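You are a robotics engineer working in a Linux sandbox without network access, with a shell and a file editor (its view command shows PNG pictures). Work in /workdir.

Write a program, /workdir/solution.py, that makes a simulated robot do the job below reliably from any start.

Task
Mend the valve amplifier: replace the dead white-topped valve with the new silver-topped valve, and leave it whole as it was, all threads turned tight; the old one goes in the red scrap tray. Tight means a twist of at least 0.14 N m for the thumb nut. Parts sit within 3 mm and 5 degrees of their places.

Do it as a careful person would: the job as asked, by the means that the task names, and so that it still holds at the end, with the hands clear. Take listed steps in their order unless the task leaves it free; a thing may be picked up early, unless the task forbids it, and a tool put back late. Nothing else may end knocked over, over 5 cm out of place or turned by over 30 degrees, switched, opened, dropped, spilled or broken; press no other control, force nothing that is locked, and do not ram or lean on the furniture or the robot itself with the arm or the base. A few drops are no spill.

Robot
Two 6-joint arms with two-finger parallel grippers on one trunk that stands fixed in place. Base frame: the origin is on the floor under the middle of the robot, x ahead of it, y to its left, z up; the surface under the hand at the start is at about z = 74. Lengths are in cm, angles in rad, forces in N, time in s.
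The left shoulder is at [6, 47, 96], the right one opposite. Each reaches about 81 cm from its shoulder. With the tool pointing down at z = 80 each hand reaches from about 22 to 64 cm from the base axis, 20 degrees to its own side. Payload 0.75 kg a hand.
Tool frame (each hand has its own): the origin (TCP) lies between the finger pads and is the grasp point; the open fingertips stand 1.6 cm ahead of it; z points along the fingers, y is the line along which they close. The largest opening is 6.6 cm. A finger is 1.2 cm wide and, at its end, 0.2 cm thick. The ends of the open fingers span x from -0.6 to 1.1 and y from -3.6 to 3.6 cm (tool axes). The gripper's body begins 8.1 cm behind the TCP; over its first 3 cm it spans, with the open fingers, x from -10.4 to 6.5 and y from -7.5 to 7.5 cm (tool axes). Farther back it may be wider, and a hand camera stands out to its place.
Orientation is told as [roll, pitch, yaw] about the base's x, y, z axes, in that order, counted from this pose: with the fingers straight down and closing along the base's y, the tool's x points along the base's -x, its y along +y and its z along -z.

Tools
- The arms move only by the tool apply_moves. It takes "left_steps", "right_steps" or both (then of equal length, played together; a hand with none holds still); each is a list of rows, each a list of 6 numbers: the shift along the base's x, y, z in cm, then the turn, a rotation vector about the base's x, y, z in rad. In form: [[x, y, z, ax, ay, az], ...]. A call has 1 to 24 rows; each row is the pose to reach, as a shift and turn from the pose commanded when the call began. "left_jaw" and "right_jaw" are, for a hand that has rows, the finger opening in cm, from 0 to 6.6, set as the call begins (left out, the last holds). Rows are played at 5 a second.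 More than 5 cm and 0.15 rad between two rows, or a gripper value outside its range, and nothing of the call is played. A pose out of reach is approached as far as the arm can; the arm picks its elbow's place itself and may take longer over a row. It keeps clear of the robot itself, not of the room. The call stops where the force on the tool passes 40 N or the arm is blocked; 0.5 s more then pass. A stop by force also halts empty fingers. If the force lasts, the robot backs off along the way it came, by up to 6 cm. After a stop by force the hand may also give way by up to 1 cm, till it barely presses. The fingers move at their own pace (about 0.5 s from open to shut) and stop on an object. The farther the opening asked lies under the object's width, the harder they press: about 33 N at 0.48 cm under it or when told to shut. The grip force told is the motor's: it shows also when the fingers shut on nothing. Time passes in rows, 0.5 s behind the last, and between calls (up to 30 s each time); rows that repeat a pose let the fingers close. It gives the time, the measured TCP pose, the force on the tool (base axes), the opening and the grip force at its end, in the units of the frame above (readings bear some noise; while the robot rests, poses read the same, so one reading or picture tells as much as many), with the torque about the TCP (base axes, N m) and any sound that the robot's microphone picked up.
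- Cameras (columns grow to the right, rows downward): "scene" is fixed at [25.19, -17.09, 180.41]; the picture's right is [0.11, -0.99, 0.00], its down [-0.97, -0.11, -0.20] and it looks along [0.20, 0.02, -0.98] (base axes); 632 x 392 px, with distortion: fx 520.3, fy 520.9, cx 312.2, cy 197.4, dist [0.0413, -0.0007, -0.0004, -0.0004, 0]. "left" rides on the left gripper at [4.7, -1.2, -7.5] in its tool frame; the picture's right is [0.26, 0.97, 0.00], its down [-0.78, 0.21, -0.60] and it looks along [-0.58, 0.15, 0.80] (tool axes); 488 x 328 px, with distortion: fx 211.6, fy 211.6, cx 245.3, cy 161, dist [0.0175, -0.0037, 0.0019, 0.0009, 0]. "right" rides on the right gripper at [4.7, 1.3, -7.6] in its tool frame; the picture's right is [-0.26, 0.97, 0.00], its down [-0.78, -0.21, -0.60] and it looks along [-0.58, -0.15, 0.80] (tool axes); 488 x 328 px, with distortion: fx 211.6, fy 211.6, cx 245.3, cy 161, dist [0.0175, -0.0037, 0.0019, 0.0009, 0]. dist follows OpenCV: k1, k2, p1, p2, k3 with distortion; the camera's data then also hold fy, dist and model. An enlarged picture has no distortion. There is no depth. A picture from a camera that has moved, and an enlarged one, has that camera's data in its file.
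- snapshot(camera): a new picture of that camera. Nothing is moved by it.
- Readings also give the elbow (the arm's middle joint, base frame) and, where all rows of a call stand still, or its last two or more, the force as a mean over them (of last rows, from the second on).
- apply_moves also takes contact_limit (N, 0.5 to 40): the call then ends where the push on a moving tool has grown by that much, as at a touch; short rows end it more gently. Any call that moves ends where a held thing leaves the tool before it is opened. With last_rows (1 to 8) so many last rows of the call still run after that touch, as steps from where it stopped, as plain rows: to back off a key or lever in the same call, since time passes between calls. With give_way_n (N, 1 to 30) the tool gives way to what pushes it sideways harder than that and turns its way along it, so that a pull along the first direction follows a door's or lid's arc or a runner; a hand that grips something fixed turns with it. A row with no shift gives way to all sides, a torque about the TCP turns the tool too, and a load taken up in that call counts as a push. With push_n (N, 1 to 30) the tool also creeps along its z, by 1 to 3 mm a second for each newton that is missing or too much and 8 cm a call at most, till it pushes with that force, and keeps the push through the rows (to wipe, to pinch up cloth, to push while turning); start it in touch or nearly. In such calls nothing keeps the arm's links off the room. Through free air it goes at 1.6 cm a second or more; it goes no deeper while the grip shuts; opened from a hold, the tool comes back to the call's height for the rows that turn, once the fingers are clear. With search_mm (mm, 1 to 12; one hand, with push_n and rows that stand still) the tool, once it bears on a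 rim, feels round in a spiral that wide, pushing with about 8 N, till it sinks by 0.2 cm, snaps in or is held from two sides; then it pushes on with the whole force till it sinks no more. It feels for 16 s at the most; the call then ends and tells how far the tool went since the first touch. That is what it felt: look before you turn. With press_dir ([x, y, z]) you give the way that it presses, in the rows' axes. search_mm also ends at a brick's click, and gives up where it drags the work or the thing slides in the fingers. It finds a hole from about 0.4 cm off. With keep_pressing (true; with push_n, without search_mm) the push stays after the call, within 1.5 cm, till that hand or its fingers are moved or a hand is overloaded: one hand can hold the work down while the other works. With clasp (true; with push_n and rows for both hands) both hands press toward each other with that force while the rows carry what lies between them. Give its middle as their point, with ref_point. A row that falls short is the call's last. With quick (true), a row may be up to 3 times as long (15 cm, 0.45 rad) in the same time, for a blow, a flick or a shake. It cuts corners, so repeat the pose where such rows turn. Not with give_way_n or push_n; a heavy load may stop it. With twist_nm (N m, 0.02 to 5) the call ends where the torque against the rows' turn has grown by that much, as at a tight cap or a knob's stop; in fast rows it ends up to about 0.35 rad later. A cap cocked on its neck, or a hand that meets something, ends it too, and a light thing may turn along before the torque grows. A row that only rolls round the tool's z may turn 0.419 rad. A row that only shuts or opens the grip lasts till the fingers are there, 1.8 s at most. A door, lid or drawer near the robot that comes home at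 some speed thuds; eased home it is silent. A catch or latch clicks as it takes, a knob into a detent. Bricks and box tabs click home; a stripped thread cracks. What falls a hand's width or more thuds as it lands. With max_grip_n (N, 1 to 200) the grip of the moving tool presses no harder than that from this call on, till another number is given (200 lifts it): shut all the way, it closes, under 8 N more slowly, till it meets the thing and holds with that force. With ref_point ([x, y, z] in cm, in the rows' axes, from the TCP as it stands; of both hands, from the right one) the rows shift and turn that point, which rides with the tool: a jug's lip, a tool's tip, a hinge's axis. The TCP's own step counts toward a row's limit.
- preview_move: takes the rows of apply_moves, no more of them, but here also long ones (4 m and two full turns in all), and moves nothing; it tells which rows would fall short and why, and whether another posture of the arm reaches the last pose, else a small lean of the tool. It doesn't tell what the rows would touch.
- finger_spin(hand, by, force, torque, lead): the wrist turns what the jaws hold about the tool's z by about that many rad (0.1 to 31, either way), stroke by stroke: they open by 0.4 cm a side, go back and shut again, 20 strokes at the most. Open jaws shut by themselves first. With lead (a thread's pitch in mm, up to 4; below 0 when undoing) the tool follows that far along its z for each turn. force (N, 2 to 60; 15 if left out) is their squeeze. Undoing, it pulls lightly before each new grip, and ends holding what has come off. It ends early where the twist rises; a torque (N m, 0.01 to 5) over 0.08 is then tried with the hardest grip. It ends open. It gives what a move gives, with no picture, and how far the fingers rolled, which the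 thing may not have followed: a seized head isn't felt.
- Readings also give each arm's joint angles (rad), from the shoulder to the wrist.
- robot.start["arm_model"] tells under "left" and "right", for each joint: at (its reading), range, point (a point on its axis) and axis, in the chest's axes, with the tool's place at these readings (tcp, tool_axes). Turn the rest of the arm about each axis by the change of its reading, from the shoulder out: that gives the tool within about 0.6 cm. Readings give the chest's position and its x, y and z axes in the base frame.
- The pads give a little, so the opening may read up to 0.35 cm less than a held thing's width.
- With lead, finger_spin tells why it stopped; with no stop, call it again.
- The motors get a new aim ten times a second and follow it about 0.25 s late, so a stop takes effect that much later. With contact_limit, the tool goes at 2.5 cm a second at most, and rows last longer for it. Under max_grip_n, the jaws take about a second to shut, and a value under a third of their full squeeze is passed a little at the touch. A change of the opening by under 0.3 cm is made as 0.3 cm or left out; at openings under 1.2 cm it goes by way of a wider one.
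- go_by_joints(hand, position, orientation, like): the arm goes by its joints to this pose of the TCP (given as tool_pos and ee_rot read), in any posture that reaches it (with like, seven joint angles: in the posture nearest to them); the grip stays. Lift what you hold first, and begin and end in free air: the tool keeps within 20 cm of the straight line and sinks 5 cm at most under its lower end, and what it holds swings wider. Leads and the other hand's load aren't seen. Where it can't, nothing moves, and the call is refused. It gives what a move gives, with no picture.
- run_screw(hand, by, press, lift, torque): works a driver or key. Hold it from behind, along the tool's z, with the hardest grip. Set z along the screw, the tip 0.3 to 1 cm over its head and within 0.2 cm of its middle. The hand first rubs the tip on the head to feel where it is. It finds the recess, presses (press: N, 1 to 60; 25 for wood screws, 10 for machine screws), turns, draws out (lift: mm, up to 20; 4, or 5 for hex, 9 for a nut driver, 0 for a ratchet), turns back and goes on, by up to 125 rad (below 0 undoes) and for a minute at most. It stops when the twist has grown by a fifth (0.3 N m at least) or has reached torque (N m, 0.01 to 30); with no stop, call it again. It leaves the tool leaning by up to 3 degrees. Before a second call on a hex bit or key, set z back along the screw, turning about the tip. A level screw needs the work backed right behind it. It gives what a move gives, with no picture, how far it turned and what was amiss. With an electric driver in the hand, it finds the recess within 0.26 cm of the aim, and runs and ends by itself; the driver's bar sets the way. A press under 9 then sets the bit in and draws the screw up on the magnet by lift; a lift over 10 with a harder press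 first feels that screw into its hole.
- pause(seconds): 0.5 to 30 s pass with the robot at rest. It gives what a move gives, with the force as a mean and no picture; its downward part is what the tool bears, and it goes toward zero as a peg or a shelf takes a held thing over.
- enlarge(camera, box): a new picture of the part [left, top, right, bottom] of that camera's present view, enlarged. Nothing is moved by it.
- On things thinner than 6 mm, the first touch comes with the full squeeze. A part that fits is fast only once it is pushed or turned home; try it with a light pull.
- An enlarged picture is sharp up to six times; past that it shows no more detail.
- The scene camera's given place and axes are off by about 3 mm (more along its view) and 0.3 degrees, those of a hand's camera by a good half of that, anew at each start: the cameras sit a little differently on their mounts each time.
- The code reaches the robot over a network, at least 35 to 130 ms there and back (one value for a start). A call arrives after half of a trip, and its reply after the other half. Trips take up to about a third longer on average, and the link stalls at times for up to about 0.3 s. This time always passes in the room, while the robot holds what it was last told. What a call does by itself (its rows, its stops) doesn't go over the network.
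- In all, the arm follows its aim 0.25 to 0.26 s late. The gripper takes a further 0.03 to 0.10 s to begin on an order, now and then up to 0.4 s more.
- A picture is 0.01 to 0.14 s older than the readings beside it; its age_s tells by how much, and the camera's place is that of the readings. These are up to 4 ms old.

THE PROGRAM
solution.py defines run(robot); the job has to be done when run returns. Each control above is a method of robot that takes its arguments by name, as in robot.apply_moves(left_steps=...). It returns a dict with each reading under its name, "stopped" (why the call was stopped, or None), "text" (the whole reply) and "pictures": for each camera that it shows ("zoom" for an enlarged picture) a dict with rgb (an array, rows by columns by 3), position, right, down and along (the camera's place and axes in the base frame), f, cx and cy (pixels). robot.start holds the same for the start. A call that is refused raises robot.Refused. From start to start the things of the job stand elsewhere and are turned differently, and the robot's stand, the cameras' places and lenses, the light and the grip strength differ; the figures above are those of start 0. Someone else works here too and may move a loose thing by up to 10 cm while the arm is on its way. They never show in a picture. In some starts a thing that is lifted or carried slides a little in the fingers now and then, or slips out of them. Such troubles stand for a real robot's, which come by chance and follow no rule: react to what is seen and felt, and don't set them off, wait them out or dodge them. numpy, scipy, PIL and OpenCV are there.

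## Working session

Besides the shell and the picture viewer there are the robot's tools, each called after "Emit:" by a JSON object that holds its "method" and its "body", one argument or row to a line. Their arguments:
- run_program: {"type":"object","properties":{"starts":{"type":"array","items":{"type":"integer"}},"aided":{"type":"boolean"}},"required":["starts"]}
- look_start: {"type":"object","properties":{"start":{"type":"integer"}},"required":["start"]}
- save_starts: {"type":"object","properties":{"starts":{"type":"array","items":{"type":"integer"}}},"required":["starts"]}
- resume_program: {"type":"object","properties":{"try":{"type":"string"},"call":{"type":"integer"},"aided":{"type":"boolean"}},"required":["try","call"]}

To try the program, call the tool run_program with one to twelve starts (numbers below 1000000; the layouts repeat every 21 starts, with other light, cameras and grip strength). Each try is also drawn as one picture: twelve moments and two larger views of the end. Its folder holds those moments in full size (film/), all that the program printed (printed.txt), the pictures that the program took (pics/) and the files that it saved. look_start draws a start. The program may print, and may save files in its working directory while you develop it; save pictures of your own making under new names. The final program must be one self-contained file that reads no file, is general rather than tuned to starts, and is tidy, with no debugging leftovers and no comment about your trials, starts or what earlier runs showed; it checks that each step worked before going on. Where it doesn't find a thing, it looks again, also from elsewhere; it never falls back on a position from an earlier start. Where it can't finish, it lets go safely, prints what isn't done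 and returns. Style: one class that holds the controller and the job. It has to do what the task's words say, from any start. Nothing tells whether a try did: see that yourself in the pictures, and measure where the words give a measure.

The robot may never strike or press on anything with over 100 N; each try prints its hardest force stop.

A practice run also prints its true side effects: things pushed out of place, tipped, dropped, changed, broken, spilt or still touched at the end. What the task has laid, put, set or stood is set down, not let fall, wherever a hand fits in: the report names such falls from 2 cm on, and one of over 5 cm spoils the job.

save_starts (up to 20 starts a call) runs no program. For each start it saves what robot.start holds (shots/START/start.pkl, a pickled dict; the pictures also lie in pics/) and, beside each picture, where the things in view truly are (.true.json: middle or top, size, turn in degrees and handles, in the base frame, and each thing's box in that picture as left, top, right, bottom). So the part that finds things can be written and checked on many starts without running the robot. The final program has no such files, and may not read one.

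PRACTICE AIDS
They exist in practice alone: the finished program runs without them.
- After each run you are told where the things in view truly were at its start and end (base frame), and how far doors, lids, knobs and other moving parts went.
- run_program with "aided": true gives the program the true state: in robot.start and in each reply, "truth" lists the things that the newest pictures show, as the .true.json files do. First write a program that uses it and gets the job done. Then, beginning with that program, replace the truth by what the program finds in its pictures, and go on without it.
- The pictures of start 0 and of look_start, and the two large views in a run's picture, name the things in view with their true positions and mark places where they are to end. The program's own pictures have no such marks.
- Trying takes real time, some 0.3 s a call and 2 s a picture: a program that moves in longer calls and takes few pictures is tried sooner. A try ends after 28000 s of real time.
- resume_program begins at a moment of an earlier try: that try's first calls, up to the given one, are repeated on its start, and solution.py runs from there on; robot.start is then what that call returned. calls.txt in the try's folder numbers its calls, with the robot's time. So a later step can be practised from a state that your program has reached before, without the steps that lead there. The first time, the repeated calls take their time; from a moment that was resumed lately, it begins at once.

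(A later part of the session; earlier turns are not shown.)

```bash
cd /workdir; cat runs/018_start13/log.txt | cut -c1-170 | tail -70; echo; tail -30 runs/018_start16/log.txt | cut -c1-170
```

```text
[0s c0] ==== 0 find the things
  mount left 0.95 [-0.04  0.36  0.42]
  mount right 0.85 [ 0.16 -0.15  0.  ]
  v2 recognise amplifier 0.80 [ 45.13 -13.86  -0.26] [ 0.01 -0.03  1.  ] n106 0.8s
  v3 locate r 0.82 n116 far 1.0 [-0.13  1.    0.22] [-1.6 -0.3  0. ] 
  v4 locate r 0.82 n116 far 0.2 [-0.01  0.04  0.  ] [-0.1 -0.  -0. ] 
  v5 recognise wooden block 0.75 [ -0.08 -22.04  -0.15] [-0.  0.  1.] n185 0.5s
  v6 locate r 0.81 n141 far 0.8 [-0.09  0.01 -0.  ] [-0.1 -0.2  0.1] 
  v7 locate r 0.81 n147 far 0.8 [-0.1   0.02  0.02] [0.1 0.  0.1] 
  v8 locate r 0.79 n117 far 0.6 [ 0.09 -0.   -0.04] [-0.   0.2 -0.1] 
  v9 recognise valve 0.62 [  6.22 -18.42   1.56] [ 0.59 -0.81 -0.  ] n48 0.4s
  v10 locate l 0.85 n83 far 0.5 [-0.11 -0.15  0.16] [ 0.3 -0.1  0.7] 
  v11 recognise scrap tray 0.84 [ 0.53 23.34 -0.53] [-0.01 -0.    1.  ] n138 0.5s
[22s c21] CHECKPOINT 1
[22s c21] ==== 1 stand the new valve up
[22s c21] plan new valve 1.21 0.1s right [0.01 0.99 1.11 0.52 1.42 0.79] -> [ -0.08 -22.04   2.26] [-0.16  0.73  1.72  0.9   1.31 -2.49]
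  v12 locate r 0.77 n306 far 0.7 [-0.08 -0.35 -0.  ] [-0.1 -0.6 -0.2] 
  v13 spot new valve 0.66 n105 [  6.18 -18.34   1.62] by [-0.04  0.08  0.13] [-0.3 -0.2 -0.8] 
  trim [-0.01  0.07 -0.11] -> [-0.02 -0.01 -0.06] [-0.1  0.2  0.4] 3 calls
[36s c31] grasp new valve 2.71 [ 6.4 -0.9  1.6]
  v14 locate r 0.65 n158 far 0.4 [-0.08 -0.01 -0.  ] [-0.  -0.1  0.3] 
  v15 inspect new valve 0.66 n154 [ 0.07 -0.01  0.09] [-0.1 -0.8  0.1] 
  v16 pins 0.54 twist 0.02963927591677825
  v17 locate r 0.70 n160 far 2.2 [ 0.01  0.04 -0.11] [0.7 0.4 0.4] 
  v18 inspect new valve 0.70 n190 [ 0.08 -0.02  0.11] [-0.  -0.4  0.1] 
  v19 locate r 0.73 n188 far 0.9 [ 0.03 -0.01 -0.02] [0.1 0.2 0.2] 
  v20 inspect new valve 0.69 n186 [ 0.09 -0.02  0.12] [-0.1 -0.5  0.1] 
  trim [ 0.12 -0.23  0.46] -> [0.08 0.02 0.32] [ 0.4  0.2 -0.3] 4 calls
  v21 locate r 0.69 n99 far 0.6 [-0.   -0.09  0.04] [-0.1  0.1 -0. ] 
  v21 inspect new valve 0.65 n93 [ 0.08 -0.02  0.11] [-0.1 -0.7  0.2] 
[56s c51] height new valve seen 1.04 joints [-0.22  0.16  0.98] force [ 1.6 -0.3  6.2]
  v22 locate r 0.72 n194 far 0.7 [ 0.02 -0.01  0.07] [-0.  -0.  -0.1] 
  v23 inspect new valve 0.69 n186 [ 0.08 -0.02  0.13] [-0.1 -0.4  0.1] 
  trim [ 0.18 -0.01  0.59] -> [ 0.48 -0.09  0.63] [-0.5 -0.8 -0.7] 4 calls
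  v24 locate r 0.70 n94 far 0.4 [-0.05 -0.04  0.01] [-0.2  0.1  0.1] 
  v24 inspect new valve 0.68 n92 [ 0.09 -0.02  0.11] [-0.1  0.   0.1] 
[64s c60] height new valve seen 1.09 joints [0.26 0.11 1.09] force [-6.1 -0.1 15.1]
  v25 locate r 0.66 n205 far 0.7 [-0.01 -0.07 -0.05] [-0.1 -0.   0. ] 
  v26 inspect new valve 0.70 n186 [ 0.08 -0.02  0.11] [-0.  -0.5 -0. ] 
  trim [ 0.48 -0.01  0.52] -> [ 0.31 -0.04  0.66] [-0.1 -0.7 -0.9] 3 calls
  v27 locate r 0.73 n100 far 0.5 [-0.01  0.02  0.03] [-0.1  0.2  0.2] 
  v27 inspect new valve 0.63 n91 [ 0.07 -0.02  0.1 ] [-0.1 -0.9  0.1] 
[71s c68] height new valve seen 0.69 joints [-0.15  0.22  0.65] force [-0.8 -1.   4.5]
[73s c69] release new valve off [-0.16  0.17  0.04] force [-1.8 -0.7  9.7]
  v28 locate r 0.76 n227 far 1.5 [-0.09  0.13 -0.13] [ 0.3 -0.   0.1] 
  v29 spot new valve 0.61 n42 [ -0.14 -22.15   2.32] by [-0.06 -0.1   0.06] [-0.  0. -0.] 
[76s c73] CHECKPOINT 2
[76s c73] ==== 2 undo the right nut
[76s c73] plan right nut 0.62 0.1s right [ 0.54  0.43  1.51  0.02  1.17 -0.22] -> [-12. -21.   0.] [ 0.37  0.32  2.33  0.02  0.46 -0.39]
  v30 locate r 0.81 n348 far 1.5 [-0.24 -0.07 -0.09] [-0.3 -0.   0. ] 
  v31 spot right nut 0.56 n72 [ 0.01 -7.8  13.54] by [0.01 0.   0.04] [ 0.   0.1 -0. ] 
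  trim [ 0.06  0.02 -0.03] -> [-0.08 -0.05 -0.22] [ 0.   0.3 -0.1] 4 calls
[154s c99] grasp right nut 2.06 [-0.5 -0.8  0.5]
  v32 locate r 0.89 n264 far 0.2 [-0.07 -0.08  0.02] [-0.1  0.2  0. ] 
  v32 inspect right nut 0.66 n41 [ 0.01 -0.01  0.01] [0.  0.8 0. ] 
[156s c101] height right nut seen 0.15 joints [0.07 0.05 0.15] force [ 5.   2.8 -3.1]
[168s c105] grasp right nut 2.04 [ 1.3 -0.2  1.4]
  v33 locate r 0.88 n260 far 0.3 [-0.01 -0.04  0.07] [-0.1  0.1  0. ] 
  v33 inspect right nut 0.72 n46 [ 0.08 -0.01  0.04] [-0.   0.4  0. ] 
[170s c107] height right nut seen 1.12 joints [0.09 0.1  1.1 ] force [ 6.9  3.3 -3.8]

  trim [-0.04 -0.05 -0.12] -> [0.02 0.   0.05] [ 0.1 -0.   0.1] 4 calls
[34s c28] grasp new valve 2.74 [-4.8 -0.4  3.9]
  v12 locate r 0.62 n193 far 1.2 [-0.08 -0.29  0.14] [ 0.2 -1.2  0.1] 
  v13 inspect new valve 0.69 n152 [ 0.13 -0.   -0.12] [ 0.2 -0.3 -0.3] 
  v14 pins 0.61 twist -0.7258212315985757
  v15 locate r 0.72 n200 far 2.5 [ 0.05 -0.03 -0.21] [ 0.4  0.8 -0.1] 
  v16 inspect new valve 0.73 n193 [ 0.13 -0.01 -0.13] [ 0.2 -0.7 -0.3] 
  v17 locate r 0.67 n234 far 1.5 [0.03 0.02 0.14] [-0.  -0.2  0.3] 
  v18 inspect new valve 0.70 n196 [ 0.13 -0.01 -0.13] [ 0.1 -1.  -0.1] 
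  trim [-0.08 -0.08  0.37] -> [0.07 0.08 0.27] [-0.1 -0.   0.3] 4 calls
  v19 locate r 0.65 n120 far 0.5 [ 0.02 -0.08 -0.01] [-0.1  0.2  0.1] 
  v19 inspect new valve 0.64 n96 [ 0.13 -0.01 -0.12] [ 0.1 -1.  -0.1] 
[53s c48] height new valve seen 0.57 joints [-0.14  0.    0.58] force [-4.4 -1.6  3. ]
[55s c49] release new valve off [-0.03  0.01  0.1 ] force [-0.4 -1.4  8.5]
  v20 locate r 0.76 n250 far 1.4 [-0.02 -0.01 -0.07] [ 0.   0.1 -0.5] 
  v21 spot new valve 0.73 n43 [ -0.17 -22.06   2.37] by [-0.06 -0.08  0.11] [-0.   0.1 -0. ] 
[58s c53] CHECKPOINT 2
[58s c53] ==== 2 undo the right nut
[58s c53] plan right nut 0.58 0.1s right [ 0.72  0.66  1.14 -0.02  1.33 -0.06] -> [-12. -21.   0.] [ 0.66  0.42  2.13 -0.02  0.58 -0.12]
  v22 locate r 0.79 n340 far 0.6 [-0.05  0.02 -0.03] [-0.1 -0.2 -0.2] 
  v23 spot right nut 0.56 n72 [ 0.   -7.79 13.54] by [0.   0.01 0.04] [ 0.1  0.1 -0. ] 
  trim [ 0.   -0.03 -0.05] -> [ 0.   -0.03 -0.05] [0.2 0.1 0.2] 0 calls
[134s c76] grasp right nut 2.1 [-1.3 -1.7 -0.7]
  v24 locate r 0.90 n209 far 0.2 [-0.02 -0.1  -0.07] [-0.2  0.3 -0.1] 
  v24 inspect right nut 0.69 n42 [-0.05 -0.01 -0.02] [0.  0.4 0. ] 
[136s c78] height right nut seen 0.12 joints [0.02 0.12 0.17] force [ 6.8  5.4 -2.5]
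[149s c82] grasp right nut 2.06 [-5.2 -5.6 -1.1]
  v25 locate r 0.89 n208 far 0.6 [ 0.1  -0.1   0.01] [-0.1  0.4 -0.2] 
  v25 inspect right nut 0.65 n49 [-0.03 -0.01 -0.  ] [-0. -0.  0.] 
[150s c84] height right nut seen 1.44 joints [0.07 0.17 1.42] force [10.8  8.8 -2.1]
```

```bash
cd /workdir; ls; wc -l src/*.py dev/*.py; ls runs | tail -5; cat dev/build.sh; cat dev/ed.py
```

```text
__pycache__
dev
pics
runs
shots
solution.py
src
start0
    93 src/a_geometry.py
   127 src/b_shapes.py
   179 src/c_models.py
   207 src/d_vision.py
   249 src/e_control.py
   146 src/f_sensing.py
   147 src/g_handling.py
   149 src/h_job.py
    33 dev/bundle.py
   126 dev/ctl.py
  1401 dev/devjob.py
     6 dev/ed.py
   104 dev/harness.py
  1297 dev/job.py
    44 dev/kin.py
    23 dev/log.py
    49 dev/model.py
    17 dev/plot.py
    50 dev/tools.py
   198 dev/vis.py
  4645 total
016_start6
017_start13
017_start16
018_start13
018_start16
#!/bin/bash
# build.sh [experiment file]: dev solution = sources + harness + experiment
cd /workdir; cat src/[a-h]_*.py > dev/job.py; cat dev/job.py dev/harness.py > dev/devjob.py
if [ -n "$1" ]; then cat dev/devjob.py $1 > solution.py; python3 -m py_compile solution.py; fi
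def sub(path,a,b,cnt=1):
    path='/workdir/'+path; s=open(path).read(); assert a in s,(path,a); open(path,'w').write(s.replace(a,b,cnt))
def cut(path,a,b,new):
    path='/workdir/'+path; s=open(path).read(); i=s.index(a); j=s.index(b,i) if b else len(s); open(path,'w').write(s[:i]+new+s[j:])
A,B,C,D,E,F,G,H=['src/'+n+'.py' for n in 'a_geometry b_shapes c_models d_vision e_control f_sensing g_handling h_job'.split()]
HAR='dev/harness.py'
```

```bash
cd /workdir; cat src/a_geometry.py src/b_shapes.py
```

```text
"""Mend the valve amplifier.

The amplifier is taken apart from the top (thumb nuts, cage, caps, retainer), the dead valve is laid in
the scrap tray, the new valve is stood up in the wooden block and plugged in, and all is put back.

The arms are soft and read their pose some degrees wrong, so edge models of the parts are fitted to the
hand cameras' pictures: the amplifier tells where a hand truly is, and a held part how it sits in the
fingers. Lengths are in cm, angles in rad, forces in N; poses are 4 x 4 matrices.
"""
from itertools import product
from types import SimpleNamespace as Record

import cv2
import numpy as np
from scipy.spatial import ConvexHull
from scipy.spatial.transform import Rotation

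# ---------------------------------------------------------------------------------------------- geometry

EX, EY, EZ = np.eye(3)
DOWN = np.diag([-1., 1., -1.])
norm = np.linalg.norm


def unit(v):
    return v / np.maximum(norm(v, axis=-1, keepdims=True), 1e-9)


def rot(v):
    return cv2.Rodrigues(np.array(v, float))[0]


def rvec(R):
    return Rotation.from_matrix(R).as_rotvec()


def wrapped(angle, period=2 * np.pi):
    return (angle + period / 2) % period - period / 2


def pose(p=(0, 0, 0), R=np.eye(3)):
    T = np.eye(4)
    T[:3, :3], T[:3, 3] = R, p
    return T


def turned(yaw):
    return pose(R=rot(yaw * EZ))


def inv(T):
    return pose(-T[:3, :3].T @ T[:3, 3], T[:3, :3].T)


def moved(T, points):
    return np.asarray(points, float) @ T[:3, :3].T + T[:3, 3]


def gap(goal, T):
    """Shift and rotation vector, in the outer axes, that take T to goal."""
    return np.r_[goal[:3, 3] - T[:3, 3], rvec(goal[:3, :3] @ T[:3, :3].T)]


def shifted(T, step):
    return pose(T[:3, 3] + step[:3], T[:3, :3] if len(step) == 3 else rot(step[3:]) @ T[:3, :3])


def nudged(T, step, about):
    """T after a shift and a turn about a point, all in T's own axes."""
    R = rot(step[3:])
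    return T @ pose(about + step[:3] - R @ about, R)


def offset(T, origin, about):
    """The step by which nudged takes origin to T."""
    D = inv(origin) @ T
    return np.r_[moved(D, about) - about, rvec(D[:3, :3])]


def tilt(T):
    return np.arccos(np.clip(T[2, 2], -1, 1))


def headings(count):
    return np.arange(count) * 2 * np.pi / count


def square(radius, step):
    """Level offsets that fill a square."""
    ticks = np.arange(-round(radius / step), round(radius / step) + 1) * step
    return np.array(list(product(ticks, ticks, [0])))


# ------------------------------------------------------------------------------------------------ shapes
# A piece is a pair of edge samples and the planes of a convex solid (or None). An edge sample is a row:
# point, tangent, the normals of the two faces that meet there, rounding radius, whether it shows as a
# crease, spacing, and the number of its solid. A sample without normals is the side of a round rod.

NO_EDGES = np.zeros((0, 16))


def samples(points, tangent, first, second, rounding, crease, spacing):
    E = np.full((len(points), 16), -1.)
    E[:, :3], E[:, 3:6], E[:, 6:9], E[:, 9:12] = points, tangent, first, second
    E[:, 12:15] = rounding, crease, spacing
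    return E


def line(a, b, first, second, rounding=0, crease=True, step=.25):
    a, b = np.array(a, float), np.array(b, float)
    count = max(2, round(norm(b - a) / step))
    points = a + np.outer((np.arange(count) + .5) / count, b - a)
    return samples(points, unit(b - a), first, second, rounding, crease, norm(b - a) / count)


def circle(count, axis=EZ, span=(0, 2 * np.pi)):
    angle = span[0] + (np.arange(count) + .5) * (span[1] - span[0]) / count
    across = np.roll(np.abs(axis), 1)
    return np.outer(np.cos(angle), across) + np.outer(np.sin(angle), np.roll(across, 1))


def ring(centre, radius, count, face=EZ, rounding=0, crease=True, flat=False, span=(0, 2 * np.pi)):
    out = circle(count, face, span)
    return samples(np.array(centre) + out * (radius - rounding) - face * rounding, np.cross(face, out), face,
                   face if flat else out, rounding, crease, radius * (span[1] - span[0]) / count)


def marks(*edges):
    return [(np.vstack(edges), None)]


def hull(points):
    return [(NO_EDGES, np.unique(ConvexHull(points).equations.round(6), axis=0))]


def solid(low, high):
    return [(NO_EDGES, np.c_[np.vstack([np.eye(3), -np.eye(3)]), np.r_[np.negative(high), low]])]


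def box(low, high, rounding=0, corner=0, crease=False, bottom=False, upright=True, step=.25):
    (x0, y0, z0), (x1, y1, z1), r, c = low, high, rounding, max(corner, rounding)
    E = []
    for z, face in [(z1 - r, EZ)] + [(z0 + r, -EZ)] * bottom:
        E += [line([x, y0 + c, z], [x, y1 - c, z], face, side, r, crease, step)
              for x, side in ((x0 + r, -EX), (x1 - r, EX))]
        E += [line([x0 + c, y, z], [x1 - c, y, z], face, side, r, crease, step)
              for y, side in ((y0 + r, -EY), (y1 - r, EY))]
    if upright:
        E += [line([x, y, z0 + r + .1], [x, y, z1 - r - .1], first, second, c, False, step)
              for x, first in ((x0 + c, -EX), (x1 - c, EX)) for y, second in ((y0 + c, -EY), (y1 - c, EY))]
    return [(np.vstack(E), solid(low, high)[0][1])]


def rod(foot, radius, length, axis=EZ, rounding=0, crease=True, top=0, bottom=0, step=.25):
    """A round rod; top and bottom are the numbers of samples round its ends."""
    foot, E = np.array(foot, float), [NO_EDGES]
    if top:
        E.append(ring(foot + axis * length, radius, top, axis, rounding, crease))
    if bottom:
        E.append(ring(foot, radius, bottom, -axis, 0, False))
    if step:
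        E += [line(foot + axis * .05, foot + axis * (length - rounding - .05), 0, 0, side * radius, False, step)
              for side in (1, -1)]
    normals = np.vstack([circle(12, axis), axis, -axis])
    return [(np.vstack(E), np.c_[normals, -normals @ foot - np.r_[np.full(12, radius), length, 0]])]


def ball(centre, radius, count):
    height, angle = np.linspace(-.95, .95, count)[:, None], np.arange(count) * 2.39996
    tangents = np.c_[np.sqrt(1 - height ** 2) * np.c_[np.cos(angle), np.sin(angle)], height]
    return marks(samples(np.tile(centre, (count, 1)), tangents, 0, 0, radius, False, 8 * radius / count))


def placed(pieces, T):
    out = []
    for E, planes in pieces:
        E = E.copy()
        E[:, :12] = (E[:, :12].reshape(-1, 3) @ T[:3, :3].T).reshape(-1, 12)
        E[:, :3] += T[:3, 3]
        out.append((E, None if planes is None else planes @ inv(T)))
    return out


def shape(pieces):
    edges, solids = [NO_EDGES], []
    for E, planes in pieces:
        edges.append(E.copy())
        edges[-1][:, 15] = -1 if planes is None else len(solids)
        solids += [] if planes is None else [planes]
    return Record(pieces=pieces, edges=np.vstack(edges), planes=np.vstack(solids + [np.zeros((0, 4))]),
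                  starts=np.cumsum([0] + [len(planes) for planes in solids[:-1]]))


def distance(body, points):
    """How far each point at least is from the solids of a shape; below 0 inside."""
    return np.maximum.reduceat(points @ body.planes[:, :3].T + body.planes[:, 3], body.starts, axis=1).min(1)


def hidden(body, points, eye, grow, owner=None):
    """Which points the solids of a shape hide from an eye."""
    if not len(body.planes):
        return np.zeros(len(points), bool)
    height = points @ body.planes[:, :3].T + body.planes[:, 3] - grow
    slope = (eye - points) @ body.planes[:, :3].T
    cut = -height / np.where(np.abs(slope) < 1e-9, 1e-9, slope)
    enter = np.maximum.reduceat(np.where(slope <= -1e-9, cut, 0), body.starts, axis=1)
    leave = np.minimum.reduceat(np.where(slope > -1e-9, cut, 1), body.starts, axis=1)
    hit = np.maximum(enter, 0) < np.minimum(leave, 1)
    if owner is not None:
        hit &= owner[:, None] != np.arange(hit.shape[1])
    return hit.any(1)


def skin(low, high, step=2):
    """Points on the faces of a box."""
    ticks = [np.linspace(a, b, int(np.ceil((b - a) / step)) + 1) for a, b in zip(low, high)]
    points = np.array(list(product(*ticks)))
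    return points[(np.isclose(points, low) | np.isclose(points, high)).any(1)]
```

```bash
cd /workdir; cat src/c_models.py
```

```text
# ------------------------------------------------------------------------------------------------ models
# The bench frame lies on the table under the middle of the cage, with y along the cage and the knobs
# toward -x. A part's own frame lies in the middle of the face that it is seated on.

NUT_Y, CAP_Y, VALVE_Y = 7.8, 5.6, 2.4
DECK_Z, SOCKET_Z, RETAINER_Z, CAP_Z, NUT_Z, BLOCK_Z = 3.8, 4.2, 11.02, 11.32, 13.5, 2.26
PINS = circle(8, span=(-np.pi / 8, 15 * np.pi / 8)) * .87


def chassis():
    pieces = (box([-4.02, -13, 0], [9.52, 13, DECK_Z], .32)
              + marks(line([-4.03, -12.5, 3.685], [-4.03, 12.5, 3.685], -EX, -EX))
              + box([5.24, 3.4, DECK_Z], [7.76, 11, 9.49]) + solid([4.2, 4.3, DECK_Z], [9.1, 10.2, 9])
              + box([5.24, -11.19, DECK_Z], [7.76, -5.22, 8.3]) + solid([4.2, -10.8, DECK_Z], [9.1, -5.9, 7.8])
              + rod([6.81, -.79, DECK_Z], 1.26, 4.76, rounding=.05, top=24))
    for y in (1.8, 6.2):
        pieces += rod([-4.02, y, 2.54], .84, 1.13, -EX, .08, False, top=20)
    for side in (1, -1):
        pieces += marks(line([-4.03, side * 12.82, .7], [-4.03, side * 12.82, 3.1], -EX, -EX))
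        for y, radius, shoulder, pin, tip in ((CAP_Y, .45, RETAINER_Z, .23, 12.5), (NUT_Y, .4, 13.3, .25, 14.65)):
            pieces += rod([0, side * y, DECK_Z], radius, shoulder - DECK_Z, top=14, step=.5)
            pieces += rod([0, side * y, shoulder], pin, tip - shoulder - .15, step=.2)
            pieces += marks(ring([0, side * y, tip], .14, 10, flat=True))
        socket = np.array([0, side * VALVE_Y, SOCKET_Z])
        pieces += rod(socket - .4 * EZ, 1.67, .4, rounding=.05, top=32, step=0)
        pieces += marks(ring(socket, .4, 16, flat=True), *[ring(socket + pin, .15, 6, flat=True) for pin in PINS])
    return pieces


def retainer():
    (edges, planes), = box([-1.8, -6.6, 0], [1.8, 6.6, .3], corner=1, bottom=True, upright=False, step=.2)
    corners = [ring([x, y, z], 1, 6, face, crease=False, span=(k * np.pi / 2, (k + 1) * np.pi / 2))
               for k, (x, y) in enumerate([(.8, 5.6), (-.8, 5.6), (-.8, -5.6), (.8, -5.6)])
               for z, face in ((.3, EZ), (0, -EZ))]
    holes = [ring([0, side * y, .3], radius, count, flat=True)
             for y, radius, count in ((VALVE_Y, 1.03, 24), (CAP_Y, .3, 12)) for side in (1, -1)]
    return [(np.vstack([edges] + corners + holes), planes)]


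def valve():
    return (rod([0, 0, 0], 1.49, 2, rounding=.03, top=32, bottom=32, step=.2) + rod([0, 0, 2], 1.39, 3.7, step=.3)
            + ball([0, 0, 5.7], 1.41, 48) + rod([0, 0, 5.7], .8, 1.1, step=0)
            + rod([0, 0, 0], .39, 1.4, -EZ, .15, False, top=12))


def tray():
    (edges, _), = box([-4.5, -6.5, 0], [4.5, 6.5, 2.8], corner=.8, crease=True, upright=False)
    walls = solid([4.2, -6.4, 0], [4.4, 6.4, 2.7]) + solid([-4.4, 6.2, 0], [4.4, 6.4, 2.7])
    return marks(edges) + walls + placed(walls, turned(np.pi))


def kind(name, pieces, **traits):
    """A sort of thing. Its traits:
    rest: its pose on the table, with its coloured middle over the origin; level, size: that middle's height
    and radius; colour: its chroma, or None if it is just dark; folds: its symmetry about z, 0 if round;
    width, opening, hold: how wide it is in the fingers, how far they open for it and how high they take it;
    entry: how high over its seat it first meets what guides it; mouth: its point that meets the guide.
    """
    body = shape(pieces)
    points = np.c_[body.edges[::3, :3], np.abs(body.edges[::3, 12])]
    middle = (points[:, :3].min(0) + points[:, :3].max(0)) / 2
    return Record(**{'name': name, 'shape': body, 'points': points, 'middle': middle, 'rest': pose(), 'folds': 0,
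                     'span': (norm(points[:, :3] - middle, axis=1) + points[:, 3]).max(), 'mouth': np.zeros(3),
                     'guided': traits.get('entry'), 'askew': .02, **traits})


CHASSIS = chassis()
NUT = kind('thumb nut', rod([0, 0, .44], 1.07, 1.02, rounding=.05, top=32, bottom=32, step=.15)
           + marks(ring([0, 0, 1.46], .25, 16, flat=True)),
           colour=(.22, -1), level=1.3, size=1, width=2.1, opening=3.3, hold=1.45, entry=1.15, askew=.1)
CAP = kind('cap', rod([0, 0, 0], .75, 1.53, crease=False, top=24, bottom=24, step=.12)
           + marks(ring([0, 0, 1.68], .6, 20, flat=True)),
           colour=(-.5, .55), level=1.2, size=.75, width=1.45, opening=2.8, hold=1.5, entry=1.18)
CAGE = kind('cage', box([-2.8, -9, 0], [2.8, 9, 9.7], corner=.37, bottom=True)
            + marks(*[ring([0, y, 9.7], .31, 12, flat=True) for y in (NUT_Y, -NUT_Y)]),
            colour=None, level=8, size=3, folds=2, width=5.55, opening=6.6, hold=8, entry=1.35, guided=10.85,
            mouth=9.5 * EZ)
RETAINER = kind('retainer', retainer(),
                colour=(.8, -.15), level=.3, size=2, folds=2, width=3.5, opening=4.8, hold=1, entry=1.48)
VALVE = kind('valve', valve(), rest=pose([-1, 0, 1.49], rot(np.pi / 2 * EY)), colour=(.25, -.04), level=1.7, size=1.3,
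             folds=1, width=2.8, opening=4.3, hold=4.5, entry=1.4, mouth=-1.4 * EZ)
BLOCK = kind('wooden block', box([-2.38, -2.38, .63], [2.38, 2.38, BLOCK_Z], corner=.22, crease=True)
             + box([-2.39, -3.79, 0], [2.39, 3.79, .63], .05, bottom=True, upright=False)
             + marks(ring([0, 0, BLOCK_Z], 1.1, 32, flat=True)), colour=(.38, -.5), level=2, size=2.4, folds=2)
TRAY = kind('scrap tray', tray(), colour=(1.1, 0), level=2, size=4, folds=2)
VALVE_PINS = shape([(NO_EDGES, planes) for _, planes in VALVE.shape.pieces if planes is not None]
                   + [rod(pin, .12, .9, -EZ, step=.06)[0] for pin in PINS])
AMPLIFIER = kind('amplifier', CHASSIS + placed(CAGE.shape.pieces, pose(DECK_Z * EZ)),
                 colour=None, level=12, size=3, folds=1)

# -------------------------------------------------------------------------------------------------- arms
# Poses of an arm are counted from its shoulder; side is 1 for the right arm and -1 for the left one.

SHOULDER, UPPER_ARM, FOREARM, WRIST = np.array([6., -47, 0]), np.array([5.955, 0, 30]), 30., 19.98
LOWEST = np.array([-2.9, -1.7, .4, -2.95, .3, -2.95])
HIGHEST = np.array([2.9, 1.15, 2.9, 2.95, 2.12, 2.95])
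PAD = .6 * EZ
HAND_BOXES = (([-3, -7.5, -11.3], [3, 7.5, -8.1]), ([-3, -3, -23], [3, 3, -12]),
              ([-11.3, -2.4, -15.5], [-5.5, 2.4, -10]), ([4.3, -2.6, -9.6], [6.5, 2.6, -7.4]))
HAND_BODY = np.vstack([skin(*corners) for corners in HAND_BOXES])


def forward(q, side):
    """The tool's pose, and a point and the direction of each joint's axis."""
    T, points, axes = pose(), [], []
    links = (0 * EZ, 0 * EZ, UPPER_ARM, FOREARM * EZ, 0 * EZ, 0 * EZ)
    for link, axis, angle in zip(links, (side * EZ, EY, EY, side * EZ, EY, side * EZ), q):
        T = T @ pose(link, rot(axis * angle))
        points.append(T[:3, 3])
        axes.append(T[:3, :3] @ axis)
    return T @ pose(WRIST * EZ), np.array(points), np.array(axes)


def jacobian(q, side, point):
    """How a point of the tool shifts and turns with each joint."""
    T, points, axes = forward(q, side)
    return np.c_[np.cross(axes, moved(T, point) - points), axes].T


def inverse(T, side, straightest):
    """Joint angles for a pose. Where the elbow would be too straight, the tool leans about its pads."""
    pad, R, hand, upper = moved(T, PAD), T[:3, :3], WRIST + PAD[2], norm(UPPER_ARM)
    kink = np.arctan2(UPPER_ARM[0], UPPER_ARM[2])
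    reach = upper ** 2 + FOREARM ** 2 + 2 * upper * FOREARM * np.cos(straightest - kink)
    allowed = np.arccos(np.clip((pad @ pad + hand ** 2 - reach) / (2 * hand * norm(pad)), -1, 1))
    R = rot(unit(np.cross(R[:, 2], pad)) * max(0, np.arccos(R[:, 2] @ unit(pad)) - allowed)) @ R
    wrist = pad - hand * R[:, 2]
    heading = np.arctan2(wrist[1], wrist[0])
    elbow = kink + np.arccos(np.clip((wrist @ wrist - upper ** 2 - FOREARM ** 2) / (2 * upper * FOREARM), -1, 1))
    arm = UPPER_ARM + FOREARM * rot(elbow * EY)[:, 2]
    pitch = np.arctan2(norm(wrist[:2]), wrist[2]) - np.arctan2(arm[0], arm[2])
    M = (rot(heading * EZ) @ rot((pitch + elbow) * EY)).T @ R
    return np.array([side * heading, pitch, elbow, side * np.arctan2(M[1, 2], M[0, 2]),
                     np.arccos(np.clip(M[2, 2], -1, 1)), side * np.arctan2(M[2, 1], -M[2, 0])])


def within_range(q, slack=0.):
    return bool(np.all((np.array(q) > LOWEST - slack) & (np.array(q) < HIGHEST + slack)))


def burden(q, side):
    """How hard the hand's weight turns each joint, about 1 at most."""
    return -jacobian(q, side, -8 * EZ)[2] / [1, 50, 30, 12, 12, np.inf]


def lag(q, side, way):
    """How far past q a joint has to be aimed, for weight and friction, if it arrives going a given way."""
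    load = burden(q, side)
    friction = np.array([.0025, .004, .003, .0025, .004, .003]) + np.abs(load) * [0, .0125, .003, .001, .001, 0]
    return way * friction - load * [0, .02, .009, .002, .002, 0]


def finger_edges(width):
    ends = (([-.05, -.007, 1.672], [.7, -.007, 1.66]), ([-.207, .007, 1.527], [-1.462, .355, -2]),
            ([.829, .329, 1.55], [1.316, 1.308, -.8]))
    return shape(marks(*[line(*(np.array(pair) + width / 2 * EY) * [1, side, 1], EX - EZ, EX - EZ, step=.1)
                         for pair in ends for side in (1, -1)]))


def finger_solids(width):
    tip = [*product((-.24, .93), (-.08, .35), [1.76]), *product((-2.8, 2.4), (.42, 3.4), [-5.5])]
    root = [(x, y, z) for x, z in ((2.1, -3.3), (2.95, -4.3), (3.2, -6.8), (-2.8, -6.8), (-2.8, -5.5))
            for y in (.17, 3.4)]
    return [hull((np.array(corners) + width / 2 * EY) * [1, side, 1])[0] for corners in (tip, root) for side in (1, -1)]


def hand_points(width):
    """Points on the hand, each with the room that it needs."""
    tip = np.array(list(product((-.16, .35, .85), (0, .27), [1.68], [0])))
    root = np.array(list(product((-2.7, 0, 2.9), (.4, 3.3), [-5.5], [.7])))
    finger = np.linspace(tip, root, 10).reshape(-1, 4) + [0, width / 2, 0, 0]
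    return np.vstack([finger, finger * [1, -1, 1, 1], np.c_[HAND_BODY, np.full(len(HAND_BODY), 1.2)]])


def grip_pose(height, yaw, lean=0.):
    """The tool with its pads on the z axis, leaning about the line that they close along."""
    return pose(height * EZ, rot(yaw * EZ) @ DOWN @ rot(lean * EY)) @ pose(-PAD)
```

```bash
cd /workdir; cat src/d_vision.py
```

```text
# ------------------------------------------------------------------------------------------------ vision
# A view is an undistorted picture with its focal length f, its centre c, its colour cast and the camera's
# pose T. Screens are pairs of a shape and its pose that may hide what is looked for.

def camera_pose(picture):
    axes = np.c_[picture['right'], picture['down'], picture['along']]
    return pose(picture['position'], Rotation.from_matrix(axes).as_matrix())


def make_view(picture, T, cast):
    return Record(image=cv2.GaussianBlur(picture['rgb'].astype(np.float32), (0, 0), .7), f=picture['f'],
                  c=np.array([picture['cx'], picture['cy']]), T=T, cast=cast, maps={})


def project(view, points):
    return points[..., :2] / np.maximum(points[..., 2:], .5) * view.f + view.c


def in_sight(view, points, screens, margin=3):
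    """Which points lie within the picture and behind no screen."""
    ahead = moved(inv(view.T), points)
    pixels = project(view, ahead)
    inside = (pixels > margin) & (pixels < np.array(view.image.shape[1::-1]) - 1 - margin)
    seen = (ahead[:, 2] > 1) & inside.all(1)
    for body, T in screens:
        seen[seen] = ~hidden(body, moved(inv(T), points[seen]), moved(inv(T), view.T[:3, 3]), .02)
    return seen


def outline(body, T, view, screens=(), margin=3):
    """The edge samples of a shape that a view should show, with their pixels, normals and weights."""
    M = inv(view.T) @ T
    eye, E = inv(M)[:3, 3], body.edges
    point, tangent, first, second, radius = E[:, :3], E[:, 3:6], E[:, 6:9], E[:, 9:12], E[:, 12:13]
    sight, middle = unit(point - eye), unit(first + second)
    a, b, along = (first * sight).sum(1), (second * sight).sum(1), (tangent * sight).sum(1)
    side = ~first.any(1)
    rim, fold = side | (a * b < 0), (a < -.08) & (b < -.08) & (E[:, 13] > 0)
    out = unit(np.cross(tangent, sight))
    out *= np.where(side | ((out * middle).sum(1) > 0), 1, -1)[:, None]
    sine = np.clip(radius / norm(np.cross(point - eye, tangent), axis=1, keepdims=True), -.9, .9)
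    out = out * np.sqrt(1 - sine ** 2) - sine * unit(sight - tangent * along[:, None])
    point = point + radius * np.where(rim[:, None], out, middle)
    keep = np.flatnonzero((rim | fold) & (np.abs(along) < .97))
    keep = keep[in_sight(view, moved(T, point[keep]), screens, margin)]
    keep = keep[~hidden(body, point[keep], eye, -.03, E[keep, 15])]
    ahead = moved(M, point[keep])
    pixels = project(view, ahead)
    run = (project(view, ahead + .01 * tangent[keep] @ M[:3, :3].T) - pixels) / .01
    return Record(points=point[keep], pixels=pixels, normals=unit(run) @ [[0, 1], [-1, 0]],
                  weights=np.minimum(1, (norm(run, axis=1) * E[keep, 14] / 3) ** 2))


def crossings(view, edge, reach):
    """Where the three clearest edges cross each sample's normal, and how clear they are."""
    steps = np.arange(-reach - 2, reach + 3.)
    across = edge.normals[:, None, None] * steps[:, None]
    along = (edge.normals @ [[0, 1], [-1, 0]])[:, None, None] * np.array([-2, 0, 2])[:, None, None]
    pixels = (edge.pixels[:, None, None] + across + along).astype(np.float32).reshape(len(across), -1, 2)
    profile = cv2.remap(view.image, pixels, None, cv2.INTER_LINEAR, borderMode=cv2.BORDER_REPLICATE)
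    profile = profile.reshape(len(across), 3, -1, 3).mean(1)
    slope = norm(profile[:, 2:] - profile[:, :-2], axis=2)
    a, b, c = slope[:, :-2], slope[:, 1:-1], slope[:, 2:]
    power = np.where((b >= a) & (b > c), b / (10 + .06 * norm(profile[:, 2:-2], axis=2)), 0)
    place = steps[2:-2] + np.clip(.5 * (a - c) / np.minimum(a - 2 * b + c, -1e-6), -.5, .5)
    best = np.argsort(-power, axis=1)[:, :3]
    power = np.take_along_axis(power, best, 1)
    return np.take_along_axis(place, best, 1), np.where(power > .35, power ** 2 / (1 + power ** 2), 0)


def fit(body, guess, cov, views, screens=(), about=np.zeros(3), reaches=(6, 3), start=None):
    """Pull a shape onto the edges of some views. The score is the share of its outline that is found."""
    T, prior = guess if start is None else start, np.linalg.inv(cov)
    for reach in reaches:
        rows = []
        for view in views:
            edge, M = outline(body, T, view, screens), inv(view.T) @ T
            if len(edge.points):
                ahead = moved(M, edge.points)
                pull = np.c_[edge.normals, -(edge.normals * ahead[:, :2]).sum(1) / ahead[:, 2]]
                pull = pull * (view.f / ahead[:, 2:]) @ M[:3, :3]
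                rows.append((np.c_[pull, np.cross(edge.points - about, pull)], edge.weights[:, None],
                             *crossings(view, edge, reach)))
        if not rows:
            return Record(T=T, cov=cov, score=0, support=0, surprise=0)
        J, weights, place, power = map(np.vstack, zip(*rows))
        strayed, step = offset(T, guess, about), np.zeros(6)
        for blur in np.geomspace(reach * .6, max(.6, reach * .15), 8):
            match = power * np.exp(-.5 * ((place - (J @ step)[:, None]) / blur) ** 2)
            match *= weights / (match.sum(1, keepdims=True) + .08) / (4 * max(blur, 1) ** 2)
            information = J.T @ (J * match.sum(1, keepdims=True)) + prior
            step = np.linalg.solve(information, J.T @ (match * place).sum(1) - prior @ strayed)
        T = nudged(T, step, about)
    found = (weights * power * np.exp(-.5 * ((place - (J @ step)[:, None]) / 1.2) ** 2)).max(1).sum()
    strayed = offset(T, guess, about)
    return Record(T=T, cov=np.linalg.inv(information), score=found / (weights.sum() + 2), support=weights.sum(),
                  surprise=np.sqrt(strayed @ prior @ strayed))


def edge_maps(view, blur):
    """For twelve directions, how much nearer each pixel is to such an edge than its surroundings are."""
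    if blur not in view.maps:
        image = cv2.GaussianBlur(view.image, (0, 0), .8)
        gx, gy = cv2.Sobel(image, cv2.CV_32F, 1, 0) / 4, cv2.Sobel(image, cv2.CV_32F, 0, 1) / 4
        xx, xy, yy = (gx * gx).sum(2), (gx * gy).sum(2), (gy * gy).sum(2)
        power = (xx + yy) / (8 + .05 * norm(image, axis=2)) ** 2
        angle, maps = .5 * np.arctan2(2 * xy, xx - yy), []
        for k in range(12):
            near = (power / (1 + power) * np.cos(angle - k * np.pi / 12) ** 24).astype(np.float32)
            near = cv2.GaussianBlur(cv2.dilate(near, np.ones((blur | 1, blur | 1), np.uint8)), (0, 0), blur * .6)
            maps.append(np.pad(near - .7 * cv2.GaussianBlur(near, (0, 0), blur * 2.5), 1))
        view.maps[blur] = np.array(maps)
    return view.maps[blur]


def rate(view, edge, T, steps, about, blur):
    """How well an outline, nudged by each of many steps, lies on the view's edges."""
    pick = np.linspace(0, len(edge.points) - 1, min(200, len(edge.points))).astype(int)
    M, (height, width) = inv(view.T) @ T, view.image.shape[:2]
    turns = (M[:3, :3] @ Rotation.from_rotvec(steps[:, 3:]).as_matrix()).transpose(0, 2, 1)
    pixels = project(view, (edge.points[pick] - about) @ turns + moved(M, about + steps[:, :3])[:, None]) + 1.5
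    angle = np.arctan2(edge.normals[pick, 1], edge.normals[pick, 0]) + (steps[:, 3:] @ M[2, :3])[:, None]
    values = edge_maps(view, blur)[np.round(angle * 12 / np.pi).astype(int) % 12,
                                   np.clip(pixels[..., 1], 0, height + 1).astype(int),
                                   np.clip(pixels[..., 0], 0, width + 1).astype(int)]
    return values @ edge.weights[pick] / (edge.weights[pick].sum() + 2)


def match(body, guess, cov, view, screens=(), about=np.zeros(3), tries=1200):
    """Like fit, but from the best of many poses drawn round the guess, so as not to stick on a wrong edge."""
    edge, starts = outline(body, guess, view, screens, margin=-30), [guess]
    if len(edge.points) >= 12:
        spread, random = np.linalg.cholesky(cov).T, np.random.default_rng(0)
        draws = random.normal(size=(tries, 6)) * 1.3
        for blur, stride in zip((7, 7, 4, 4, 2, 2), .35 * .7 ** np.arange(6)):
            merit = rate(view, edge, guess, draws @ spread, about, blur) - .004 * (draws ** 2).sum(1)
            best = draws[np.argsort(-merit)[:50]]
            jitter = random.normal(size=(300, 6)) * random.uniform(.2, 1, (300, 1)) * stride
            draws = np.vstack([best, np.repeat(best, 6, axis=0) + jitter])
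        starts += [nudged(guess, draw @ spread, about) for draw in best[[0, 10, 40]]]
    fits = [fit(body, guess, cov * 4, [view], screens, about, (5, 3), start) for start in starts]
    return max(fits, key=lambda found: found.score - .005 * found.surprise ** 2)


def chroma(rgb):
    """The logarithms of red and blue over green."""
    logs = np.log(rgb + 10.)
    return logs[..., ::2] - logs[..., 1:2]


def colour_cast(rgb):
    """The chroma of a picture that shows mostly the grey table and the black fingers."""
    pixels = rgb.reshape(-1, 3)
    return np.median(chroma(pixels[pixels.sum(1) > pixels.sum(1).mean()]), axis=0)


def tint(view, points, colour):
    """How much of a colour, or of darkness, a view shows at some points: up to 1, below 0 if far too much."""
    pixels = np.round(project(view, moved(inv(view.T), points))).astype(int)
    rgb = view.image[pixels[:, 1], pixels[:, 0]]
    if colour is None:
        return np.clip(1.6 - 2 * rgb.sum(1) / np.percentile(view.image[::4, ::4].sum(2), 70), 0, 1)
    colour = np.array(colour) / np.dot(colour, colour)
    along, across = ((chroma(rgb) - view.cast) @ np.c_[colour, colour @ [[0, 1], [-1, 0]]]).T
    return np.clip(along, 0, 1) * np.exp(-(across / (.35 * np.maximum(along, .6))) ** 2) - 2 * np.clip(along - 2.3, 0, 1)


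def doubt(T, shifts, turns):
    """A covariance for a part at T, in its own axes, from spreads along and about the outer axes."""
    axes = np.kron(np.eye(2), T[:3, :3])
    return axes.T @ np.diag(np.r_[shifts, turns] ** 2) @ axes


def settled(T, sort):
    """The nearest pose in which a thing rests on the table."""
    R = T[:3, :3] @ sort.rest[:3, :3].T
    flat = turned(np.arctan2(R[1, 0] - R[0, 1], R[0, 0] + R[1, 1])) @ sort.rest
    return shifted(flat, (moved(T, sort.middle) - moved(flat, sort.middle)) * [1, 1, 0])


def patches(sort, view, screens, centre, radius):
    """Where, within a square on the table, a view shows a thing's colour; the clearest first."""
    step = max(.3, sort.size / 4)
    grid = square(radius, step) + [centre[0], centre[1], sort.level]
    seen, heat = in_sight(view, grid, screens), np.zeros(len(grid), np.float32)
    heat[seen] = tint(view, grid[seen], sort.colour)
    heat = cv2.GaussianBlur(heat.reshape(round(len(grid) ** .5), -1), (0, 0), .6 * sort.size / step)
    peaks = np.flatnonzero((heat == cv2.dilate(heat, np.ones((9, 9), np.uint8))) & (heat > .2))
    return grid[peaks[np.argsort(-heat.flat[peaks])]]


def recognise(sort, view, screens, patch, slack=1):
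    """The best fit of a thing that rests on the table at a patch; slack widens its height and tilt."""
    offsets, rated = square(sort.size * 1.2, sort.size * .15), []
    blur = int(np.clip(.2 * sort.size * view.f / norm(view.T[:3, 3] - patch), 2, 7))
    for yaw in np.arange(0, 2 * np.pi / sort.folds, np.pi / 18) if sort.folds else [0]:
        T = pose(patch * [1, 1, 0]) @ turned(yaw) @ sort.rest
        edge = outline(sort.shape, T, view, screens)
        if len(edge.points) >= 12:
            merit = rate(view, edge, T, np.c_[offsets @ T[:3, :3], 0 * offsets], np.zeros(3), blur)
            rated.append((merit.max(), shifted(T, offsets[merit.argmax()])))
    spreads = [.2 * sort.size, .2 * sort.size, .2 * slack], [.006 * slack, .006 * slack, .08 if sort.folds else .001]
    fits = [match(sort.shape, T, doubt(T, *spreads), view, screens, sort.middle, tries=600)
            for _, T in sorted(rated, key=lambda item: -item[0])[:4]]
    return max(fits, key=lambda found: found.score, default=Record(score=0, support=0))
```

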